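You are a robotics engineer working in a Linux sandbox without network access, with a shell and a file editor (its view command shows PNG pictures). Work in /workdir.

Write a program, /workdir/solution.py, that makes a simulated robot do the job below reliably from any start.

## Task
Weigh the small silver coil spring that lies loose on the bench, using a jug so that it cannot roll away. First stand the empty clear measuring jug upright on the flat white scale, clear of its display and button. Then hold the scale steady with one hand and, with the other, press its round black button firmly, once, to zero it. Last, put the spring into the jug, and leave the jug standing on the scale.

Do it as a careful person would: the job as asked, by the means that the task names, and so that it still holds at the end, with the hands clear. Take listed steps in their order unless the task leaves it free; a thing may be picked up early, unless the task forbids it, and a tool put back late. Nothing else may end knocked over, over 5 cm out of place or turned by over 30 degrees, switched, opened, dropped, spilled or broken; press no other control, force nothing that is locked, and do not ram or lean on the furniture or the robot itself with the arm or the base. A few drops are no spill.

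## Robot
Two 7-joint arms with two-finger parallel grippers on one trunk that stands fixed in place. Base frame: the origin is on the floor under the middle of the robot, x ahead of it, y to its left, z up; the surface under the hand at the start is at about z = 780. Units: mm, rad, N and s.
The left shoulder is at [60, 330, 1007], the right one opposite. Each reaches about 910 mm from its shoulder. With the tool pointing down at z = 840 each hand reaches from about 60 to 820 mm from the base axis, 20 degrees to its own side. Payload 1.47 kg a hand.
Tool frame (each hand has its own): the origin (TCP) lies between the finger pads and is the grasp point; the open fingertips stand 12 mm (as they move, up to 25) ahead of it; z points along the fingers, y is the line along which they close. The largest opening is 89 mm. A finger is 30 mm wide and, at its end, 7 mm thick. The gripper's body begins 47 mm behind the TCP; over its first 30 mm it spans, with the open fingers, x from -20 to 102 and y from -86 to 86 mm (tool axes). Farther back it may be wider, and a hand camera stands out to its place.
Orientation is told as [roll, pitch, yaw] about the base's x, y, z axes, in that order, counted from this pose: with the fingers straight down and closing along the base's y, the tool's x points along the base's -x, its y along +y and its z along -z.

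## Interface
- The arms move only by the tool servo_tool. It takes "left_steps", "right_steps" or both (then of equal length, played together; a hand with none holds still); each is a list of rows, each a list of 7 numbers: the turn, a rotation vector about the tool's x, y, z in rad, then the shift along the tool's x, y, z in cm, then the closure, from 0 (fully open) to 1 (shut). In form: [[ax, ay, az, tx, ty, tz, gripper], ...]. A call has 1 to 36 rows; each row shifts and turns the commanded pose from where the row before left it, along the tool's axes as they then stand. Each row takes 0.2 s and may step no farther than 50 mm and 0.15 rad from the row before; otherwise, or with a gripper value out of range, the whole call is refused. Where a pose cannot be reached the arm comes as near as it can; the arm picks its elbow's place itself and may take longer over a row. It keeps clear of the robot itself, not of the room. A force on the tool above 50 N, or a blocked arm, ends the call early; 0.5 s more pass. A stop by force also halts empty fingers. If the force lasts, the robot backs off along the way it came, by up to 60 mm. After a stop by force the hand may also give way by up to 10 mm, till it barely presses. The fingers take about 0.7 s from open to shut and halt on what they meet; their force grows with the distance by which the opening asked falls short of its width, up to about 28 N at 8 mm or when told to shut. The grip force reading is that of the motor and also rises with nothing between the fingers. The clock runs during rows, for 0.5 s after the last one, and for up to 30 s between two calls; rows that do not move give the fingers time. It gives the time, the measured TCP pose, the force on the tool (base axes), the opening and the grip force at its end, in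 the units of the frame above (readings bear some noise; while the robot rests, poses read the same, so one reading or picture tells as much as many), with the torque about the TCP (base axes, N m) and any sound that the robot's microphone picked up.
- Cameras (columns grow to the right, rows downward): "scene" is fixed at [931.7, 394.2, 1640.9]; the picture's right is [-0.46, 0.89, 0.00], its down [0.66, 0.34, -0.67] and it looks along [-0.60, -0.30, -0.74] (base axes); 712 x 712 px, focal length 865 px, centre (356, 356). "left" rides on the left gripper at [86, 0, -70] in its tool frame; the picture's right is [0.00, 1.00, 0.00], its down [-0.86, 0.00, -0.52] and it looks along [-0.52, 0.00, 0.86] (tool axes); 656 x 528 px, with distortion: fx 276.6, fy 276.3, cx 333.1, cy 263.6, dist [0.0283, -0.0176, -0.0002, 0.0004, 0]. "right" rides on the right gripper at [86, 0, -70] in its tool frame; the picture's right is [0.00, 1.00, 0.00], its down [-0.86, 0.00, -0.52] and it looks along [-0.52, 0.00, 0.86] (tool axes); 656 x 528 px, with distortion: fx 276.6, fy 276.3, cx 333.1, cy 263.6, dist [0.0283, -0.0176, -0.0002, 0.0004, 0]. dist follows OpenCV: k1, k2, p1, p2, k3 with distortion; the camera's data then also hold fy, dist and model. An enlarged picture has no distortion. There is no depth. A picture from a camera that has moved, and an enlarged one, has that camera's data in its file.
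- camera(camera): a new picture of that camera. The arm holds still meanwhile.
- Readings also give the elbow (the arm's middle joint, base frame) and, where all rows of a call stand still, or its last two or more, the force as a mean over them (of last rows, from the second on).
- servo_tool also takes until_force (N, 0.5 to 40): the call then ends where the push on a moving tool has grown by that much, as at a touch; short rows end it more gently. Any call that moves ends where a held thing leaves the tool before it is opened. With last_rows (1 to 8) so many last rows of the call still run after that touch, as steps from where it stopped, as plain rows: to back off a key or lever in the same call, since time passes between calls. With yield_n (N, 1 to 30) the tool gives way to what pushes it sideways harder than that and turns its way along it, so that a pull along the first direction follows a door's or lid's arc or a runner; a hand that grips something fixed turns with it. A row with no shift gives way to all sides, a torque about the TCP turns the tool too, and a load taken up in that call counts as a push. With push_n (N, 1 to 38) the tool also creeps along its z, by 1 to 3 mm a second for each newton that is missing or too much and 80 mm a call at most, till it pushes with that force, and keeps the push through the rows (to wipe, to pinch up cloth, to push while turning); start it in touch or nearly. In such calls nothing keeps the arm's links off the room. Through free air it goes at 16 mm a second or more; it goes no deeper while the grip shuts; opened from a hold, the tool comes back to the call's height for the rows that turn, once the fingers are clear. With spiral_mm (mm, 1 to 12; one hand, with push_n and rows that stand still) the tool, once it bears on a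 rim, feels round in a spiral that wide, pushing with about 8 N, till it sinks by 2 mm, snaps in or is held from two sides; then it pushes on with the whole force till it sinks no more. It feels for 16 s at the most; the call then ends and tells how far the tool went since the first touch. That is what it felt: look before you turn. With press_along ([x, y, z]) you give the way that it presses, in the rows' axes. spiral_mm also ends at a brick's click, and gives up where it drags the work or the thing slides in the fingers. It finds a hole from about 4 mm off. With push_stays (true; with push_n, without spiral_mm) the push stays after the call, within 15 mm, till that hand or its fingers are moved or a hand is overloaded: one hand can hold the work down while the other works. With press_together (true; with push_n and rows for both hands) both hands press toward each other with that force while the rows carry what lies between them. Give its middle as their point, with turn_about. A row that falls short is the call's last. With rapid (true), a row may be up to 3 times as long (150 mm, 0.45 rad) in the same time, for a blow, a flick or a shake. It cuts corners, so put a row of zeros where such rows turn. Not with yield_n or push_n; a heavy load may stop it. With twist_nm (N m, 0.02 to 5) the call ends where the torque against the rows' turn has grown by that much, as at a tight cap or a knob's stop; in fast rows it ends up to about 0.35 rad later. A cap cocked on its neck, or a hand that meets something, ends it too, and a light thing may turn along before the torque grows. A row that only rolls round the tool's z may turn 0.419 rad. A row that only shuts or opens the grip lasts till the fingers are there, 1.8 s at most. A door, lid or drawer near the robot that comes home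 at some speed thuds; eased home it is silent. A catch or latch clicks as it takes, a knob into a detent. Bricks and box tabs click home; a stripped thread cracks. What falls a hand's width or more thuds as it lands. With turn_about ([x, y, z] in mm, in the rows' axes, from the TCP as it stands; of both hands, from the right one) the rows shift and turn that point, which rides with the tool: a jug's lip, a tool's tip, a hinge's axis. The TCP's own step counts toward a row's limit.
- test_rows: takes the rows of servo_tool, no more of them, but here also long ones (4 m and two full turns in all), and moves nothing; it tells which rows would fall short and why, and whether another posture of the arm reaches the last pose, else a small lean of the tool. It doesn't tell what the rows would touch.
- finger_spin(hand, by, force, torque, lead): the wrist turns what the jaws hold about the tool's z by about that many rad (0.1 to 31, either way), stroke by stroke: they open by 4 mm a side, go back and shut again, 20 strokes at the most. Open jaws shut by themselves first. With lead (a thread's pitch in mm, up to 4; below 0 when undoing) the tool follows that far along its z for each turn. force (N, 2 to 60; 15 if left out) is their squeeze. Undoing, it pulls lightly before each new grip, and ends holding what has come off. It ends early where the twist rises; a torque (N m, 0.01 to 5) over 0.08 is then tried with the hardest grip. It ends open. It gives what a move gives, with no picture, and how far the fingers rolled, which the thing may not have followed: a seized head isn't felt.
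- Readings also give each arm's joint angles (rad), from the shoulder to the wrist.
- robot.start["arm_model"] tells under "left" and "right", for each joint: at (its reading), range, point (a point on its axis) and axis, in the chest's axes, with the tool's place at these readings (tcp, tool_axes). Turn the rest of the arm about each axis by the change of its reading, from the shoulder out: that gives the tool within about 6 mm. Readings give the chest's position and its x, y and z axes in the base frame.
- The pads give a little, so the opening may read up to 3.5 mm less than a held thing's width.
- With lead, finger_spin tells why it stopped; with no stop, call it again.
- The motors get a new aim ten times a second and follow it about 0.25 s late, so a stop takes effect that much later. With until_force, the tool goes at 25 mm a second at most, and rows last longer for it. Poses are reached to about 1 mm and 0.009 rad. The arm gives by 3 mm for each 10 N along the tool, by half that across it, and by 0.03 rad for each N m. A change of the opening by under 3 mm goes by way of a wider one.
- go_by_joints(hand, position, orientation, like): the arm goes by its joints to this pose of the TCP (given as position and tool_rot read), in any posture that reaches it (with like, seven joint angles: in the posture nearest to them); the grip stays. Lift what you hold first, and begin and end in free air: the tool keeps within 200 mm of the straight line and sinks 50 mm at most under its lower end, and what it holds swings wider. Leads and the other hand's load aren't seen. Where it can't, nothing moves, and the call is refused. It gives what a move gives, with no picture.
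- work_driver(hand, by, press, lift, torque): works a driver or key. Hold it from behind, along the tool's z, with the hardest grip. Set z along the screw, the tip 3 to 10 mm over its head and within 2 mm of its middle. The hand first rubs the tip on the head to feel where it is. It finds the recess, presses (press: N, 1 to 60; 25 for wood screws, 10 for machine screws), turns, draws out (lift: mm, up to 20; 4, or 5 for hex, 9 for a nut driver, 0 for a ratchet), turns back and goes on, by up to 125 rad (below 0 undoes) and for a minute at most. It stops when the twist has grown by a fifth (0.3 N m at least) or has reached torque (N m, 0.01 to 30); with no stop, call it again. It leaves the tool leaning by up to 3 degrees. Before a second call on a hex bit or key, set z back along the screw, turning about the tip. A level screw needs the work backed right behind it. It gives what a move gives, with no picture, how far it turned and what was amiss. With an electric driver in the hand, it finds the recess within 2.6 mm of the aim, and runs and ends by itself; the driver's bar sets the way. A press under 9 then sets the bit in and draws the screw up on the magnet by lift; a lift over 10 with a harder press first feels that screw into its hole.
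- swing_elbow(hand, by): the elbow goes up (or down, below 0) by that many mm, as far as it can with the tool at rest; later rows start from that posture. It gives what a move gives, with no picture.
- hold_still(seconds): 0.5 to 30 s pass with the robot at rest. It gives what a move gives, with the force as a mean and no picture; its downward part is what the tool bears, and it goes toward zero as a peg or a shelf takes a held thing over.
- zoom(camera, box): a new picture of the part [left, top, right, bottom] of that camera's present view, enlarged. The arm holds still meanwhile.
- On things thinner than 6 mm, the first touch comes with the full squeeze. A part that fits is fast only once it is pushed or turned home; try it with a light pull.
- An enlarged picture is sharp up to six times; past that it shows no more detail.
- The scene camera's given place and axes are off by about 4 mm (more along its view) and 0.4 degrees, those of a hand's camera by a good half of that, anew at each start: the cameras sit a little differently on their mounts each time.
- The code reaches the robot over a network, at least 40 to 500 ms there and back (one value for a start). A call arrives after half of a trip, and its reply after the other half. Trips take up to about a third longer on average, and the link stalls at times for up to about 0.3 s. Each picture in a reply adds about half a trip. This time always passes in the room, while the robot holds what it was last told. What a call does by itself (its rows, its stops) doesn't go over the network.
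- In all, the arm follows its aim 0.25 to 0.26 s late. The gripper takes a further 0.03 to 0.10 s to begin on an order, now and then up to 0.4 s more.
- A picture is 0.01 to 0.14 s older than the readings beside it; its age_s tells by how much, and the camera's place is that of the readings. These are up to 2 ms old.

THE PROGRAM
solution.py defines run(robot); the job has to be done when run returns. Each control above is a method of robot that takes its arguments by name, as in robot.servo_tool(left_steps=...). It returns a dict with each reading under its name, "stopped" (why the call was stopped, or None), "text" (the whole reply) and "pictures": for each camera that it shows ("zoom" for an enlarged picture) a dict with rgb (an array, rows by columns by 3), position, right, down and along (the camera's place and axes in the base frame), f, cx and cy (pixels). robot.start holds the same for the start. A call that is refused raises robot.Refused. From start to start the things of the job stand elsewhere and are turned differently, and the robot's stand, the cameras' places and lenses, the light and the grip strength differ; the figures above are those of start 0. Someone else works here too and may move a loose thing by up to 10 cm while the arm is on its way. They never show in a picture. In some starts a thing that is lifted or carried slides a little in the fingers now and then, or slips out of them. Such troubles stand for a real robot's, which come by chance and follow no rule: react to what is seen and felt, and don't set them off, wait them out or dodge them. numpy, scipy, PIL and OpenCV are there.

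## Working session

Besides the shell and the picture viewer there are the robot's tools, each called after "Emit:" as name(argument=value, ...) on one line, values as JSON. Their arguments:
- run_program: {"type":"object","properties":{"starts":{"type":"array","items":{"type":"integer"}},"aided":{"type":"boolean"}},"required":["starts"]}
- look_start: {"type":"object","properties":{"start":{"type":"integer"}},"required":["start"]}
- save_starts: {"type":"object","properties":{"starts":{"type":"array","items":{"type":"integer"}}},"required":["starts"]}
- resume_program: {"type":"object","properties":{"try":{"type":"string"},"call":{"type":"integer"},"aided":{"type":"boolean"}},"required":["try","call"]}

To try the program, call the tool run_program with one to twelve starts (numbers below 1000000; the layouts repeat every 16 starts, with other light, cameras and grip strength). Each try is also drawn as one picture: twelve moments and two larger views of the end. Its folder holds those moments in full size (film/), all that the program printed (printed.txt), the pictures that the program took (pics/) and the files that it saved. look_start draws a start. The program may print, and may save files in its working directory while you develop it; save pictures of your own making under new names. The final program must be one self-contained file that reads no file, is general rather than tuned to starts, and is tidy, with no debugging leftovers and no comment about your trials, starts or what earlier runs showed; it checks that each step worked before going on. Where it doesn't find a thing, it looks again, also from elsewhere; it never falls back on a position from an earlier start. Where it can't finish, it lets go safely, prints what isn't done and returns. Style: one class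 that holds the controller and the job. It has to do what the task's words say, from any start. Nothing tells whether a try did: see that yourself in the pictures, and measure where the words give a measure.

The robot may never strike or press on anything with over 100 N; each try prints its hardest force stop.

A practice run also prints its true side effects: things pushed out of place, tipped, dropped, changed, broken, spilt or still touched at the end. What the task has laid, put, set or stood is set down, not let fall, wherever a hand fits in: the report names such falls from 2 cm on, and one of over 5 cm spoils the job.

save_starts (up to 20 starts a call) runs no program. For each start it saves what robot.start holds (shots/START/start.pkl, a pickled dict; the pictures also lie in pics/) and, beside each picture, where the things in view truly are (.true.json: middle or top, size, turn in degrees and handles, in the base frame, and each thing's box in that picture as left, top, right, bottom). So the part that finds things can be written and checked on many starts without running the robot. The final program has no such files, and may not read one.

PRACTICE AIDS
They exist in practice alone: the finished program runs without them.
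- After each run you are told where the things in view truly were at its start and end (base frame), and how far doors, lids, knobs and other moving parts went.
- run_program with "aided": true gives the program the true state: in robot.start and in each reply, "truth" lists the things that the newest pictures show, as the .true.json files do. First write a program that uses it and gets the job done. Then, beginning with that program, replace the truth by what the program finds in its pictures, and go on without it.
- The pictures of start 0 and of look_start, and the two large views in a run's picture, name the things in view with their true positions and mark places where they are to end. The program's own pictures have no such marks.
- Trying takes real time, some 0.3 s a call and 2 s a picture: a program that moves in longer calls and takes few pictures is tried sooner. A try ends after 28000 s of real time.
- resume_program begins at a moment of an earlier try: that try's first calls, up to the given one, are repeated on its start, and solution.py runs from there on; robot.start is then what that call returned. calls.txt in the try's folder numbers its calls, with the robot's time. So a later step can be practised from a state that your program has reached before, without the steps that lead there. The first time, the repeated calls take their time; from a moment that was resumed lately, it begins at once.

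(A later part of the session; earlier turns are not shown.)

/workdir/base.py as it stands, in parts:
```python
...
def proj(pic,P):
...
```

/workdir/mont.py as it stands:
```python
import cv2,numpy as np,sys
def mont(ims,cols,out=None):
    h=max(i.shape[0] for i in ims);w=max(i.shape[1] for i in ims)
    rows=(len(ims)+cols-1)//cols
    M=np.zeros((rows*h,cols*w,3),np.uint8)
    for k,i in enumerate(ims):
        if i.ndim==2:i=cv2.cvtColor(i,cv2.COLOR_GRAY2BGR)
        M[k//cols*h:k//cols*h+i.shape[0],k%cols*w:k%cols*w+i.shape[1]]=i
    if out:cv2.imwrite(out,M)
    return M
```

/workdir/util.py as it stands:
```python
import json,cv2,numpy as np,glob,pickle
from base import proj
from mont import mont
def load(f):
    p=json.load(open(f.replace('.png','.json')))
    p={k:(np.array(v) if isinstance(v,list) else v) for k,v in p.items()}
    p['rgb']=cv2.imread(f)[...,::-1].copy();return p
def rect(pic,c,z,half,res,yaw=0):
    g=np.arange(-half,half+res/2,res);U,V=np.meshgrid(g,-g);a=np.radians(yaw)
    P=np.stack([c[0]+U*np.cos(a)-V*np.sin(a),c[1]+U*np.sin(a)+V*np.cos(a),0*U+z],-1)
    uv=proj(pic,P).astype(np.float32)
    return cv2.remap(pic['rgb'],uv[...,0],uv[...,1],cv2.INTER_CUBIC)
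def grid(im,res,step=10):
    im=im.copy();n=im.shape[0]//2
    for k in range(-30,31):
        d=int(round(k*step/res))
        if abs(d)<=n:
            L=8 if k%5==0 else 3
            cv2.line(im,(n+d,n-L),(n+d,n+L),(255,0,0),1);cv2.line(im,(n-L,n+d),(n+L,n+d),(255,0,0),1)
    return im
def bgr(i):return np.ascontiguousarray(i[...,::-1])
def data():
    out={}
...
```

Emit:
run_program(starts=[9,10,11,12,13,14,15,16], aided=true)

```text
start 9: the program ran to its end; ended at 19 s after 12 calls; force stops 0; side effects: none; picture: runs/008_start9/film.png
truly, at the start (base frame, mm): measuring jug middle [551.0, 475.0, 852.0], turned -107.0 degrees; parts scale pan top [616.0, 74.0, 798.0], turned -33.0 degrees; parts scale middle [606.0, 59.0, 789.0], turned -33.0 degrees; parts scale tare button middle [606.0, -43.0, 799.0], slid to -0.0 (shut 0.0, open 2.0); coil spring middle [471.0, -129.0, 791.0], turned -159.0 degrees
truly, at the end (base frame, mm): measuring jug middle [551.0, 475.0, 852.0], turned -107.0 degrees; parts scale pan top [616.0, 74.0, 798.0], turned -33.0 degrees; parts scale middle [606.0, 59.0, 789.0], turned -33.0 degrees; parts scale tare button middle [606.0, -43.0, 799.0], slid to -0.0 (shut 0.0, open 2.0); coil spring middle [471.0, -129.0, 791.0], turned -159.0 degrees; thread tape spool middle [500.0, -259.0, 787.0], turned -90.0 degrees; inner red case latch middle [742.0, 375.0, 864.0], turned to 0.0 degrees (shut 0.0, open 110.0)
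truly, parts that move: parts scale tare button slides from 0 (shut) to 2 (open) mm: -0 at the start, -0 to -0 on the way, -0 at the end; inner red case latch turns from 0 (shut) to 110 (open) degrees: 0 at the start, 0 to 0 on the way, 0 at the end; outer red case latch turns from 0 (shut) to 110 (open) degrees: 0 at the start, 0 to 0 on the way, 0 at the end; red case lid turns from 0 (shut) to 100 (open) degrees: -0 at the start, -0 to -0 on the way, -0 at the end; bit case latch turns from 0 (shut) to 100 (open) degrees: -0 at the start, -0 to -0 on the way, -0 at the end

start 10: the program ran to its end; ended at 16 s after 12 calls; force stops 0; side effects: none; picture: runs/008_start10/film.png
truly, at the start (base frame, mm): measuring jug middle [490.0, 393.0, 852.0], turned -55.0 degrees; parts scale pan top [468.0, 144.0, 798.0], turned 61.0 degrees; parts scale middle [484.0, 136.0, 789.0], turned 61.0 degrees; parts scale tare button middle [586.0, 143.0, 799.0], slid to -0.0 (shut 0.0, open 2.0); coil spring middle [442.0, -350.0, 791.0], turned 92.0 degrees
truly, at the end (base frame, mm): measuring jug middle [490.0, 393.0, 852.0], turned -55.0 degrees; parts scale pan top [468.0, 144.0, 798.0], turned 61.0 degrees; parts scale middle [484.0, 136.0, 789.0], turned 61.0 degrees; parts scale tare button middle [586.0, 143.0, 799.0], slid to -0.0 (shut 0.0, open 2.0); coil spring middle [442.0, -350.0, 791.0], turned 92.0 degrees; thread tape spool middle [380.0, -370.0, 787.0], turned -90.0 degrees; inner red case latch middle [742.0, 325.0, 864.0], turned to 0.0 degrees (shut 0.0, open 110.0)
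truly, parts that move: parts scale tare button slides from 0 (shut) to 2 (open) mm: -0 at the start, -0 to -0 on the way, -0 at the end; bit case latch turns from 0 (shut) to 100 (open) degrees: -0 at the start, -0 to -0 on the way, -0 at the end; inner red case latch turns from 0 (shut) to 110 (open) degrees: 0 at the start, 0 to 0 on the way, 0 at the end; outer red case latch turns from 0 (shut) to 110 (open) degrees: 0 at the start, 0 to 0 on the way, 0 at the end

start 11: the program ran to its end; ended at 14 s after 12 calls; force stops 0; side effects: none; picture: runs/008_start11/film.png
truly, at the start (base frame, mm): measuring jug middle [495.0, 372.0, 852.0], turned 50.0 degrees; parts scale pan top [568.0, 16.0, 798.0], turned -117.0 degrees; parts scale middle [552.0, 24.0, 789.0], turned -117.0 degrees; parts scale tare button middle [450.0, 13.0, 799.0], slid to -0.0 (shut 0.0, open 2.0); coil spring middle [602.0, -246.0, 791.0], turned -102.0 degrees
truly, at the end (base frame, mm): measuring jug middle [495.0, 372.0, 852.0], turned 50.0 degrees; parts scale pan top [568.0, 16.0, 798.0], turned -117.0 degrees; parts scale middle [552.0, 24.0, 789.0], turned -117.0 degrees; parts scale tare button middle [450.0, 13.0, 799.0], slid to -0.0 (shut 0.0, open 2.0); coil spring middle [602.0, -246.0, 791.0], turned -102.0 degrees; thread tape spool middle [500.0, -198.0, 787.0], turned -90.0 degrees; inner red case latch middle [742.0, 325.0, 864.0], turned to 0.0 degrees (shut 0.0, open 110.0)
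truly, parts that move: parts scale tare button slides from 0 (shut) to 2 (open) mm: -0 at the start, -0 to -0 on the way, -0 at the end; bit case latch turns from 0 (shut) to 100 (open) degrees: -0 at the start, -0 to -0 on the way, -0 at the end; bit case lid turns from 0 (shut) to 100 (open) degrees: -0 at the start, -0 to -0 on the way, -0 at the end; inner red case latch turns from 0 (shut) to 110 (open) degrees: 0 at the start, 0 to 0 on the way, 0 at the end; outer red case latch turns from 0 (shut) to 110 (open) degrees: 0 at the start, 0 to 0 on the way, 0 at the end

start 12: the program ran to its end; ended at 18 s after 12 calls; force stops 0; side effects: none; picture: runs/008_start12/film.png
truly, at the start (base frame, mm): measuring jug middle [607.0, 457.0, 852.0], turned -110.0 degrees; parts scale pan top [519.0, 192.0, 798.0], turned 174.0 degrees; parts scale middle [521.0, 210.0, 789.0], turned 174.0 degrees; parts scale tare button middle [476.0, 301.0, 799.0], slid to -0.0 (shut 0.0, open 2.0); coil spring middle [429.0, -43.0, 791.0], turned -125.0 degrees
truly, at the end (base frame, mm): measuring jug middle [607.0, 457.0, 852.0], turned -110.0 degrees; parts scale pan top [519.0, 192.0, 798.0], turned 174.0 degrees; parts scale middle [521.0, 210.0, 789.0], turned 174.0 degrees; parts scale tare button middle [476.0, 301.0, 799.0], slid to -0.0 (shut 0.0, open 2.0); coil spring middle [429.0, -43.0, 791.0], turned -125.0 degrees; inner red case latch middle [792.0, 375.0, 864.0], turned to 0.0 degrees (shut 0.0, open 110.0); thread tape spool middle [550.0, -190.0, 787.0], turned -90.0 degrees
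truly, parts that move: parts scale tare button slides from 0 (shut) to 2 (open) mm: -0 at the start, -0 to -0 on the way, -0 at the end; inner red case latch turns from 0 (shut) to 110 (open) degrees: 0 at the start, 0 to 0 on the way, 0 at the end; outer red case latch turns from 0 (shut) to 110 (open) degrees: 0 at the start, 0 to 0 on the way, 0 at the end; red case lid turns from 0 (shut) to 100 (open) degrees: -0 at the start, -0 to -0 on the way, -0 at the end

start 13: the program ran to its end; ended at 15 s after 12 calls; force stops 0; side effects: none; picture: runs/008_start13/film.png
truly, at the start (base frame, mm): measuring jug middle [639.0, 336.0, 852.0], turned 23.0 degrees; parts scale pan top [591.0, 65.0, 798.0], turned 157.0 degrees; parts scale middle [598.0, 82.0, 789.0], turned 157.0 degrees; parts scale tare button middle [580.0, 182.0, 799.0], slid to -0.0 (shut 0.0, open 2.0); coil spring middle [422.0, 20.0, 791.0], turned 60.0 degrees
truly, at the end (base frame, mm): measuring jug middle [639.0, 336.0, 852.0], turned 23.0 degrees; parts scale pan top [591.0, 65.0, 798.0], turned 157.0 degrees; parts scale middle [598.0, 82.0, 789.0], turned 157.0 degrees; parts scale tare button middle [580.0, 182.0, 799.0], slid to -0.0 (shut 0.0, open 2.0); coil spring middle [422.0, 20.0, 791.0], turned 60.0 degrees; thread tape spool middle [550.0, -266.0, 787.0], turned -90.0 degrees; carton end flap middle [943.0, 67.0, 1030.0], turned to -0.1 degrees (shut -70.0, open 40.0); inner red case latch middle [792.0, 375.0, 864.0], turned to 0.0 degrees (shut 0.0, open 110.0); carton bottom flap middle [961.0, 98.0, 989.0], turned to 0.1 degrees (shut -100.0, open 30.0)
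truly, parts that move: parts scale tare button slides from 0 (shut) to 2 (open) mm: -0 at the start, -0 to -0 on the way, -0 at the end; inner red case latch turns from 0 (shut) to 110 (open) degrees: 0 at the start, 0 to 0 on the way, 0 at the end; red case lid turns from 0 (shut) to 100 (open) degrees: -0 at the start, -0 to -0 on the way, -0 at the end; outer red case latch turns from 0 (shut) to 110 (open) degrees: 0 at the start, 0 to 0 on the way, 0 at the end; carton end flap turns from -70 (shut) to 40 (open) degrees: -0.1 at the start, -0.1 to -0.1 on the way, -0.1 at the end; carton bottom flap turns from -100 (shut) to 30 (open) degrees: 0.1 at the start, 0.1 to 0.1 on the way, 0.1 at the end

start 14: the program ran to its end; ended at 17 s after 12 calls; force stops 0; side effects: none; picture: runs/008_start14/film.png
truly, at the start (base frame, mm): measuring jug middle [607.0, 515.0, 852.0], turned 93.0 degrees; parts scale pan top [553.0, -18.0, 798.0], turned 104.0 degrees; parts scale middle [570.0, -14.0, 789.0], turned 104.0 degrees; parts scale tare button middle [640.0, 60.0, 799.0], slid to -0.0 (shut 0.0, open 2.0); coil spring middle [392.0, 25.0, 791.0], turned 129.0 degrees
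truly, at the end (base frame, mm): measuring jug middle [607.0, 515.0, 852.0], turned 93.0 degrees; parts scale pan top [553.0, -18.0, 798.0], turned 104.0 degrees; parts scale middle [570.0, -14.0, 789.0], turned 104.0 degrees; parts scale tare button middle [640.0, 60.0, 799.0], slid to -0.0 (shut 0.0, open 2.0); coil spring middle [392.0, 25.0, 791.0], turned 129.0 degrees; thread tape spool middle [500.0, -261.0, 787.0], turned -90.0 degrees; tag string middle [871.0, 29.0, 977.0]; carton end flap middle [893.0, 67.0, 1030.0], turned to -0.1 degrees (shut -70.0, open 40.0); carton bottom flap middle [911.0, 98.0, 989.0], turned to 0.1 degrees (shut -100.0, open 30.0)
truly, parts that move: parts scale tare button slides from 0 (shut) to 2 (open) mm: -0 at the start, -0 to -0 on the way, -0 at the end; outer red case latch turns from 0 (shut) to 110 (open) degrees: 0 at the start, 0 to 0 on the way, 0 at the end; inner red case latch turns from 0 (shut) to 110 (open) degrees: 0 at the start, 0 to 0 on the way, 0 at the end; spray bottle trigger turns from 0 (shut) to 20 (open) degrees: -0 at the start, -0 to -0 on the way, -0 at the end; red case lid turns from 0 (shut) to 100 (open) degrees: -0 at the start, -0 to -0 on the way, -0 at the end; carton end flap turns from -70 (shut) to 40 (open) degrees: -0.1 at the start, -0.1 to -0.1 on the way, -0.1 at the end; carton bottom flap turns from -100 (shut) to 30 (open) degrees: 0.1 at the start, 0.1 to 0.1 on the way, 0.1 at the end

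start 15: the program ran to its end; ended at 16 s after 12 calls; force stops 0; side effects: none; picture: runs/008_start15/film.png
truly, at the start (base frame, mm): measuring jug middle [488.0, 362.0, 852.0], turned -75.0 degrees; parts scale pan top [437.0, -34.0, 798.0], turned 37.0 degrees; parts scale middle [448.0, -48.0, 789.0], turned 37.0 degrees; parts scale tare button middle [544.0, -83.0, 799.0], slid to -0.0 (shut 0.0, open 2.0); coil spring middle [537.0, -398.0, 791.0], turned 68.0 degrees
truly, at the end (base frame, mm): measuring jug middle [488.0, 362.0, 852.0], turned -75.0 degrees; parts scale pan top [437.0, -34.0, 798.0], turned 37.0 degrees; parts scale middle [448.0, -48.0, 789.0], turned 37.0 degrees; parts scale tare button middle [544.0, -83.0, 799.0], slid to -0.0 (shut 0.0, open 2.0); coil spring middle [537.0, -398.0, 791.0], turned 68.0 degrees; thread tape spool middle [423.0, -320.0, 787.0], turned -90.0 degrees
truly, parts that move: parts scale tare button slides from 0 (shut) to 2 (open) mm: -0 at the start, -0 to -0 on the way, -0 at the end; bit case latch turns from 0 (shut) to 100 (open) degrees: -0 at the start, -0 to -0 on the way, -0 at the end; bit case lid turns from 0 (shut) to 100 (open) degrees: -0 at the start, -0 to -0 on the way, -0 at the end; inner red case latch turns from 0 (shut) to 110 (open) degrees: 0 at the start, 0 to 0 on the way, 0 at the end

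start 16: the program ran to its end; ended at 16 s after 12 calls; force stops 0; side effects: none; picture: runs/008_start16/film.png
truly, at the start (base frame, mm): measuring jug middle [562.0, 341.0, 852.0], turned 57.0 degrees; parts scale pan top [455.0, 0.0, 798.0], turned 174.0 degrees; parts scale middle [457.0, 18.0, 789.0], turned 174.0 degrees; parts scale tare button middle [412.0, 109.0, 799.0], slid to -0.0 (shut 0.0, open 2.0); coil spring middle [475.0, -201.0, 791.0], turned -14.0 degrees
truly, at the end (base frame, mm): measuring jug middle [562.0, 341.0, 852.0], turned 57.0 degrees; parts scale pan top [455.0, 0.0, 798.0], turned 174.0 degrees; parts scale middle [457.0, 18.0, 789.0], turned 174.0 degrees; parts scale tare button middle [412.0, 109.0, 799.0], slid to -0.0 (shut 0.0, open 2.0); coil spring middle [475.0, -201.0, 791.0], turned -14.0 degrees; thread tape spool middle [551.0, -320.0, 787.0], turned -90.0 degrees
truly, parts that move: parts scale tare button slides from 0 (shut) to 2 (open) mm: -0 at the start, -0 to -0 on the way, -0 at the end; inner red case latch turns from 0 (shut) to 110 (open) degrees: 0 at the start, 0 to 0 on the way, 0 at the end; bit case latch turns from 0 (shut) to 100 (open) degrees: -0 at the start, -0 to -0 on the way, -0 at the end; outer red case latch turns from 0 (shut) to 110 (open) degrees: 0 at the start, 0 to 0 on the way, 0 at the end; red case lid turns from 0 (shut) to 100 (open) degrees: -0 at the start, -0 to -0 on the way, -0 at the end
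```

```bash
cd /workdir; cat >> util.py <<'E'
def data():
    out={}
    for f in glob.glob('runs/00[78]_start*/data.pkl'):
        out[int(f.split('start')[1].split('/')[0])]=pickle.load(open(f,'rb'))
    return dict(sorted(out.items()))
E
python3 -c "
from util import *
D=data()
mont([cv2.resize(bgr(d[0]['jug_zoom'][0]['rgb']),(400,400),interpolation=cv2.INTER_AREA) for d in D.values()],4,'pics/a.png')
mont([cv2.resize(bgr(d[0][k][0]['rgb']),(200,200),interpolation=cv2.INTER_AREA) for d in D.values() for k in ['spring_far','spring_zoom']],8,'pics/b.png')
print([d[0]['jug_zoom'][0]['rgb'].shape for d in D.values()][:3])
"
```

```text
[(527, 656, 3), (527, 656, 3), (527, 656, 3)]
```

View /workdir/pics/a.png

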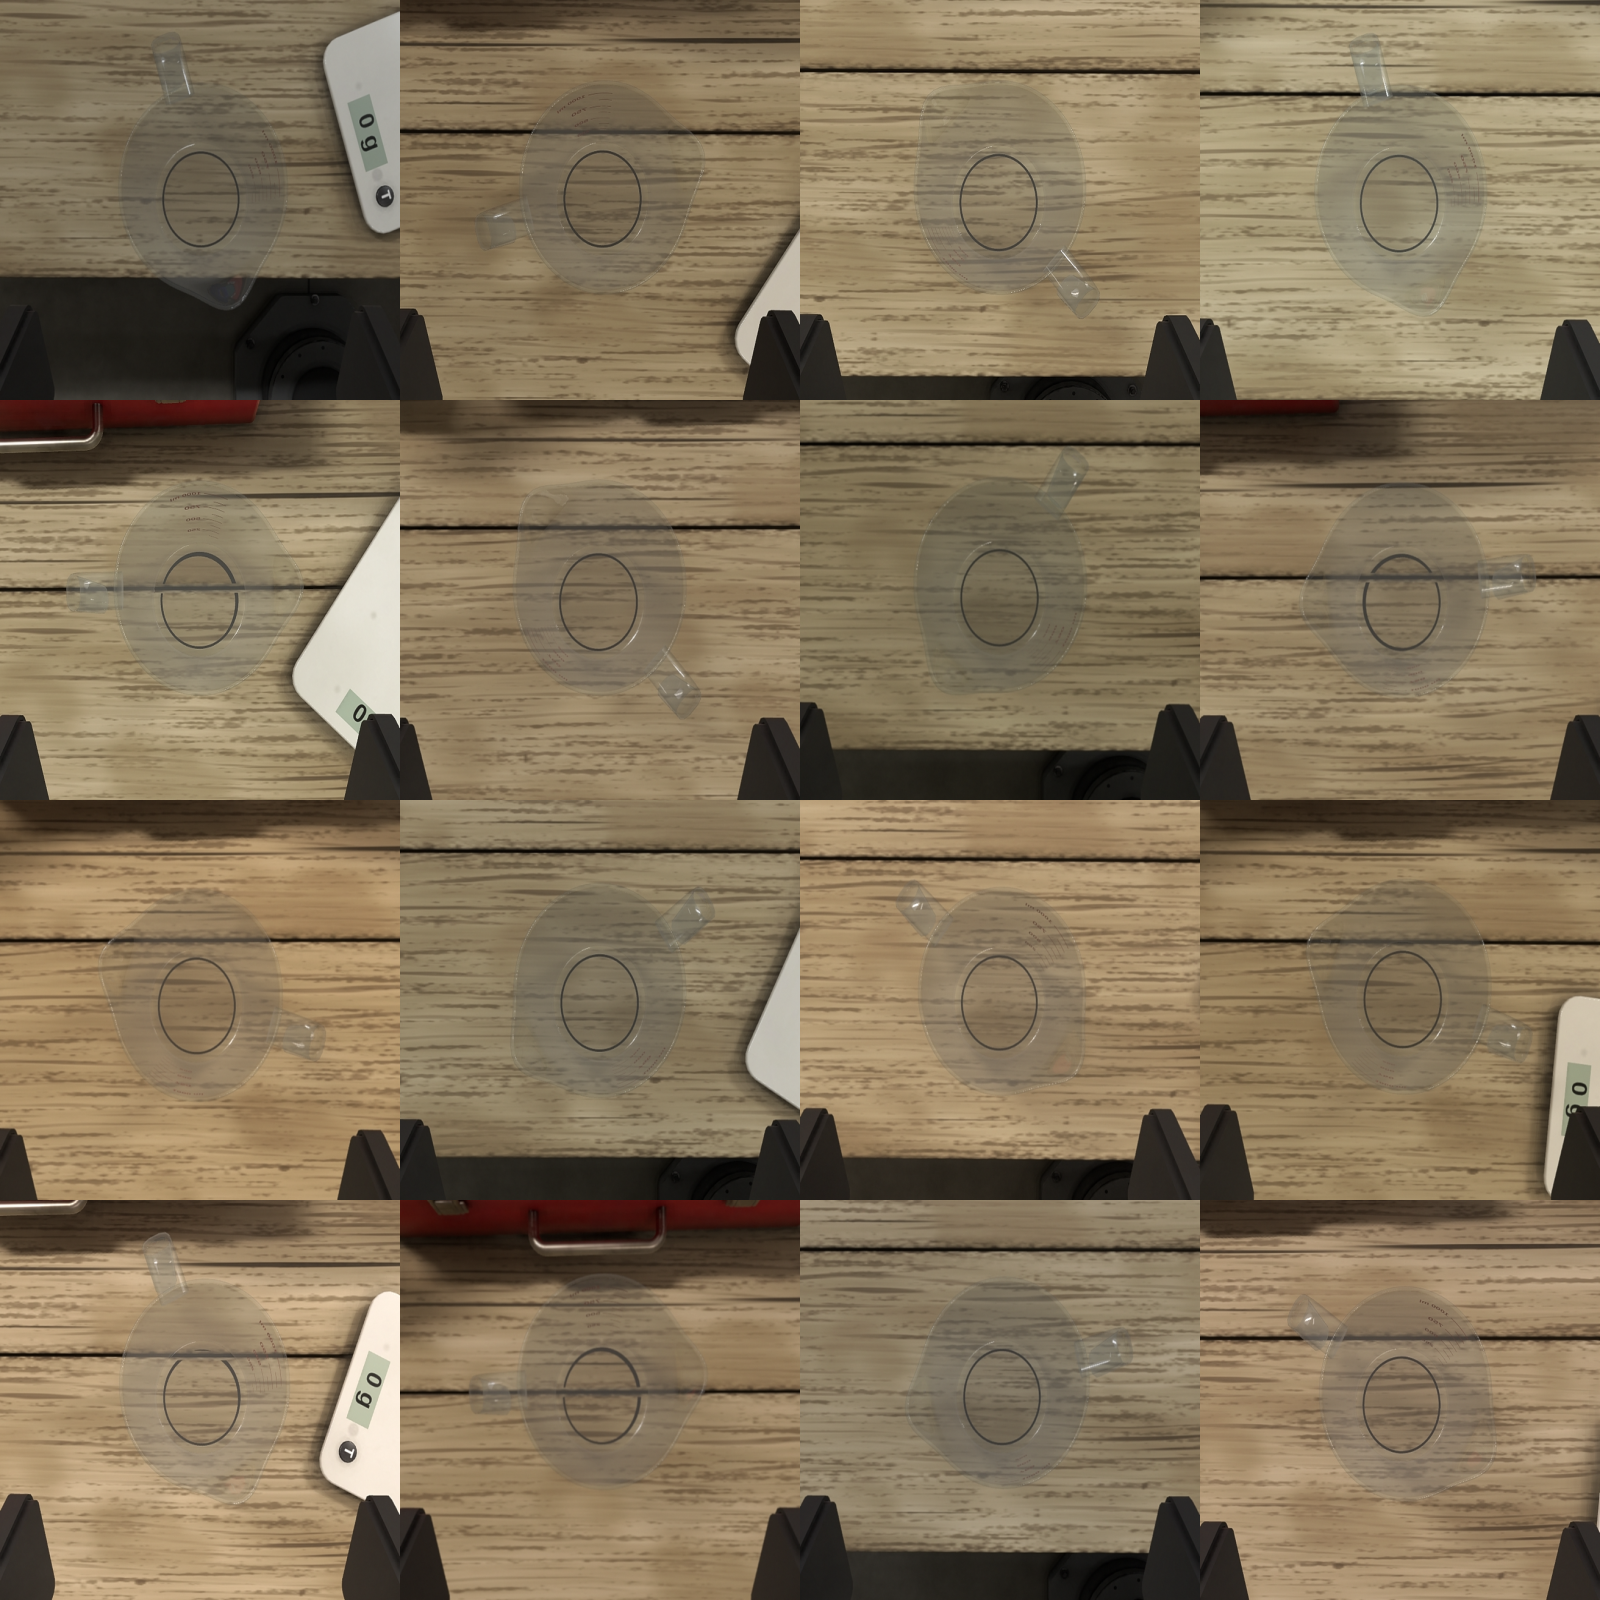

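View /workdir/pics/b.png

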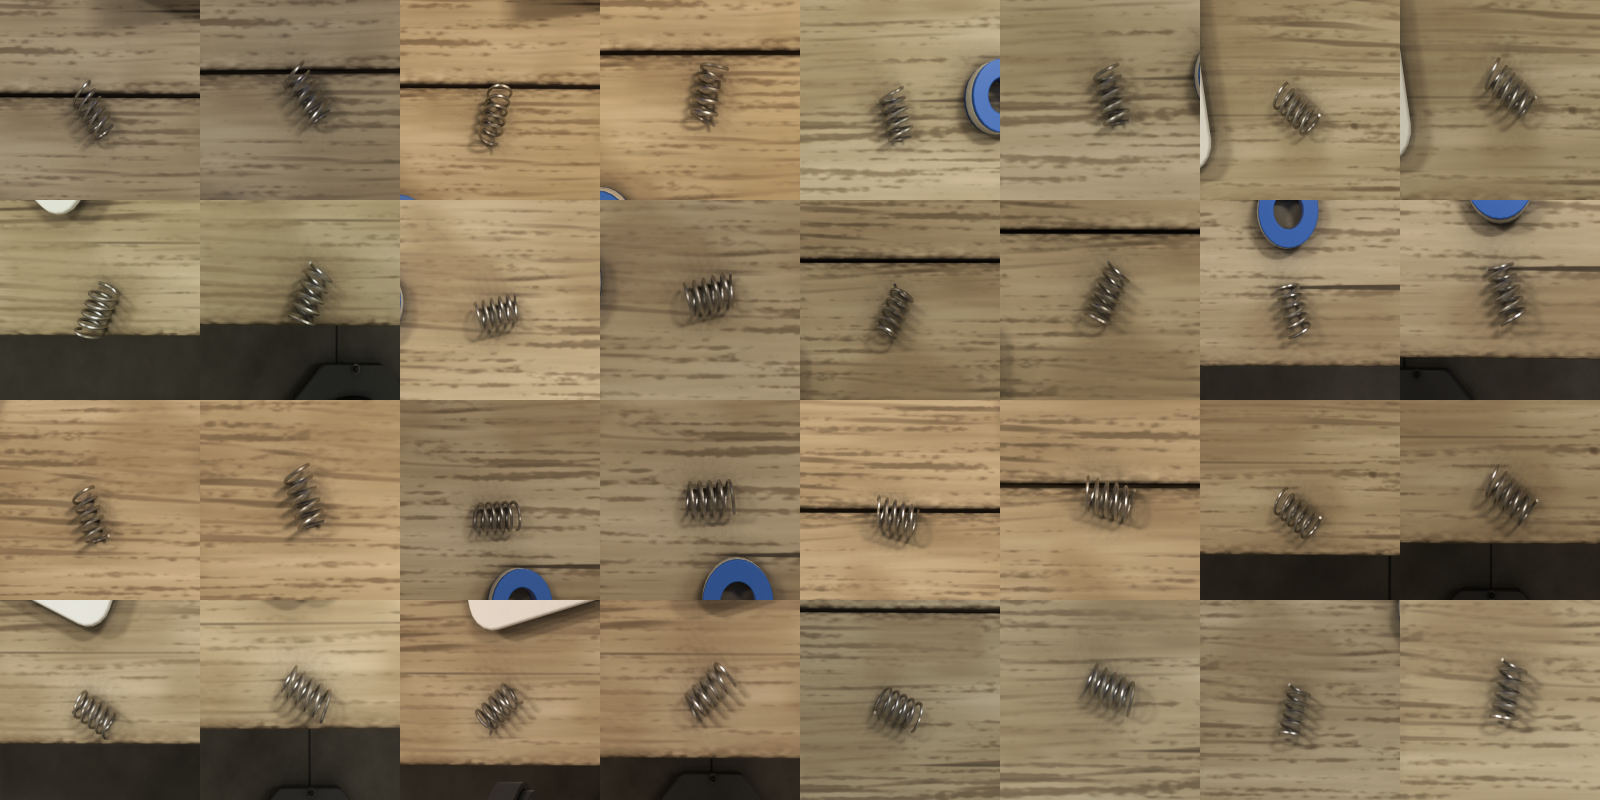

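```bash
cd /workdir; cat >> util.py <<'E'
def ortho(pic,x0,x1,y0,y1,z,res):
    X,Y=np.meshgrid(np.arange(x0,x1,res),np.arange(y0,y1,res),indexing='ij')
    uv=proj(pic,np.stack([X,Y,0*X+z],-1)).astype(np.float32)
    return cv2.remap(pic['rgb'],uv[...,0],uv[...,1],cv2.INTER_CUBIC)
E
python3 -c "
from util import *
D=data();ims=[]
for s in [1,3,5,9,13,7]:
    d=D[s][0]
    im=np.concatenate([ortho(d['survey_right'][0],280,860,-620,60,780,2),ortho(d['survey_left'][0],280,860,60,800,780,2)],1)
    f=cv2.GaussianBlur(im.astype(np.float32),(0,0),1)+3
    ch=np.log((f[...,0]+f[...,1])/2/f[...,2]);m=np.median(ch[50:170])
    ims+=[bgr(im),np.clip(ch/m*170,0,255).astype(np.uint8)]
mont(ims,2,'pics/a.png')
"
```

```text
(no output)
```

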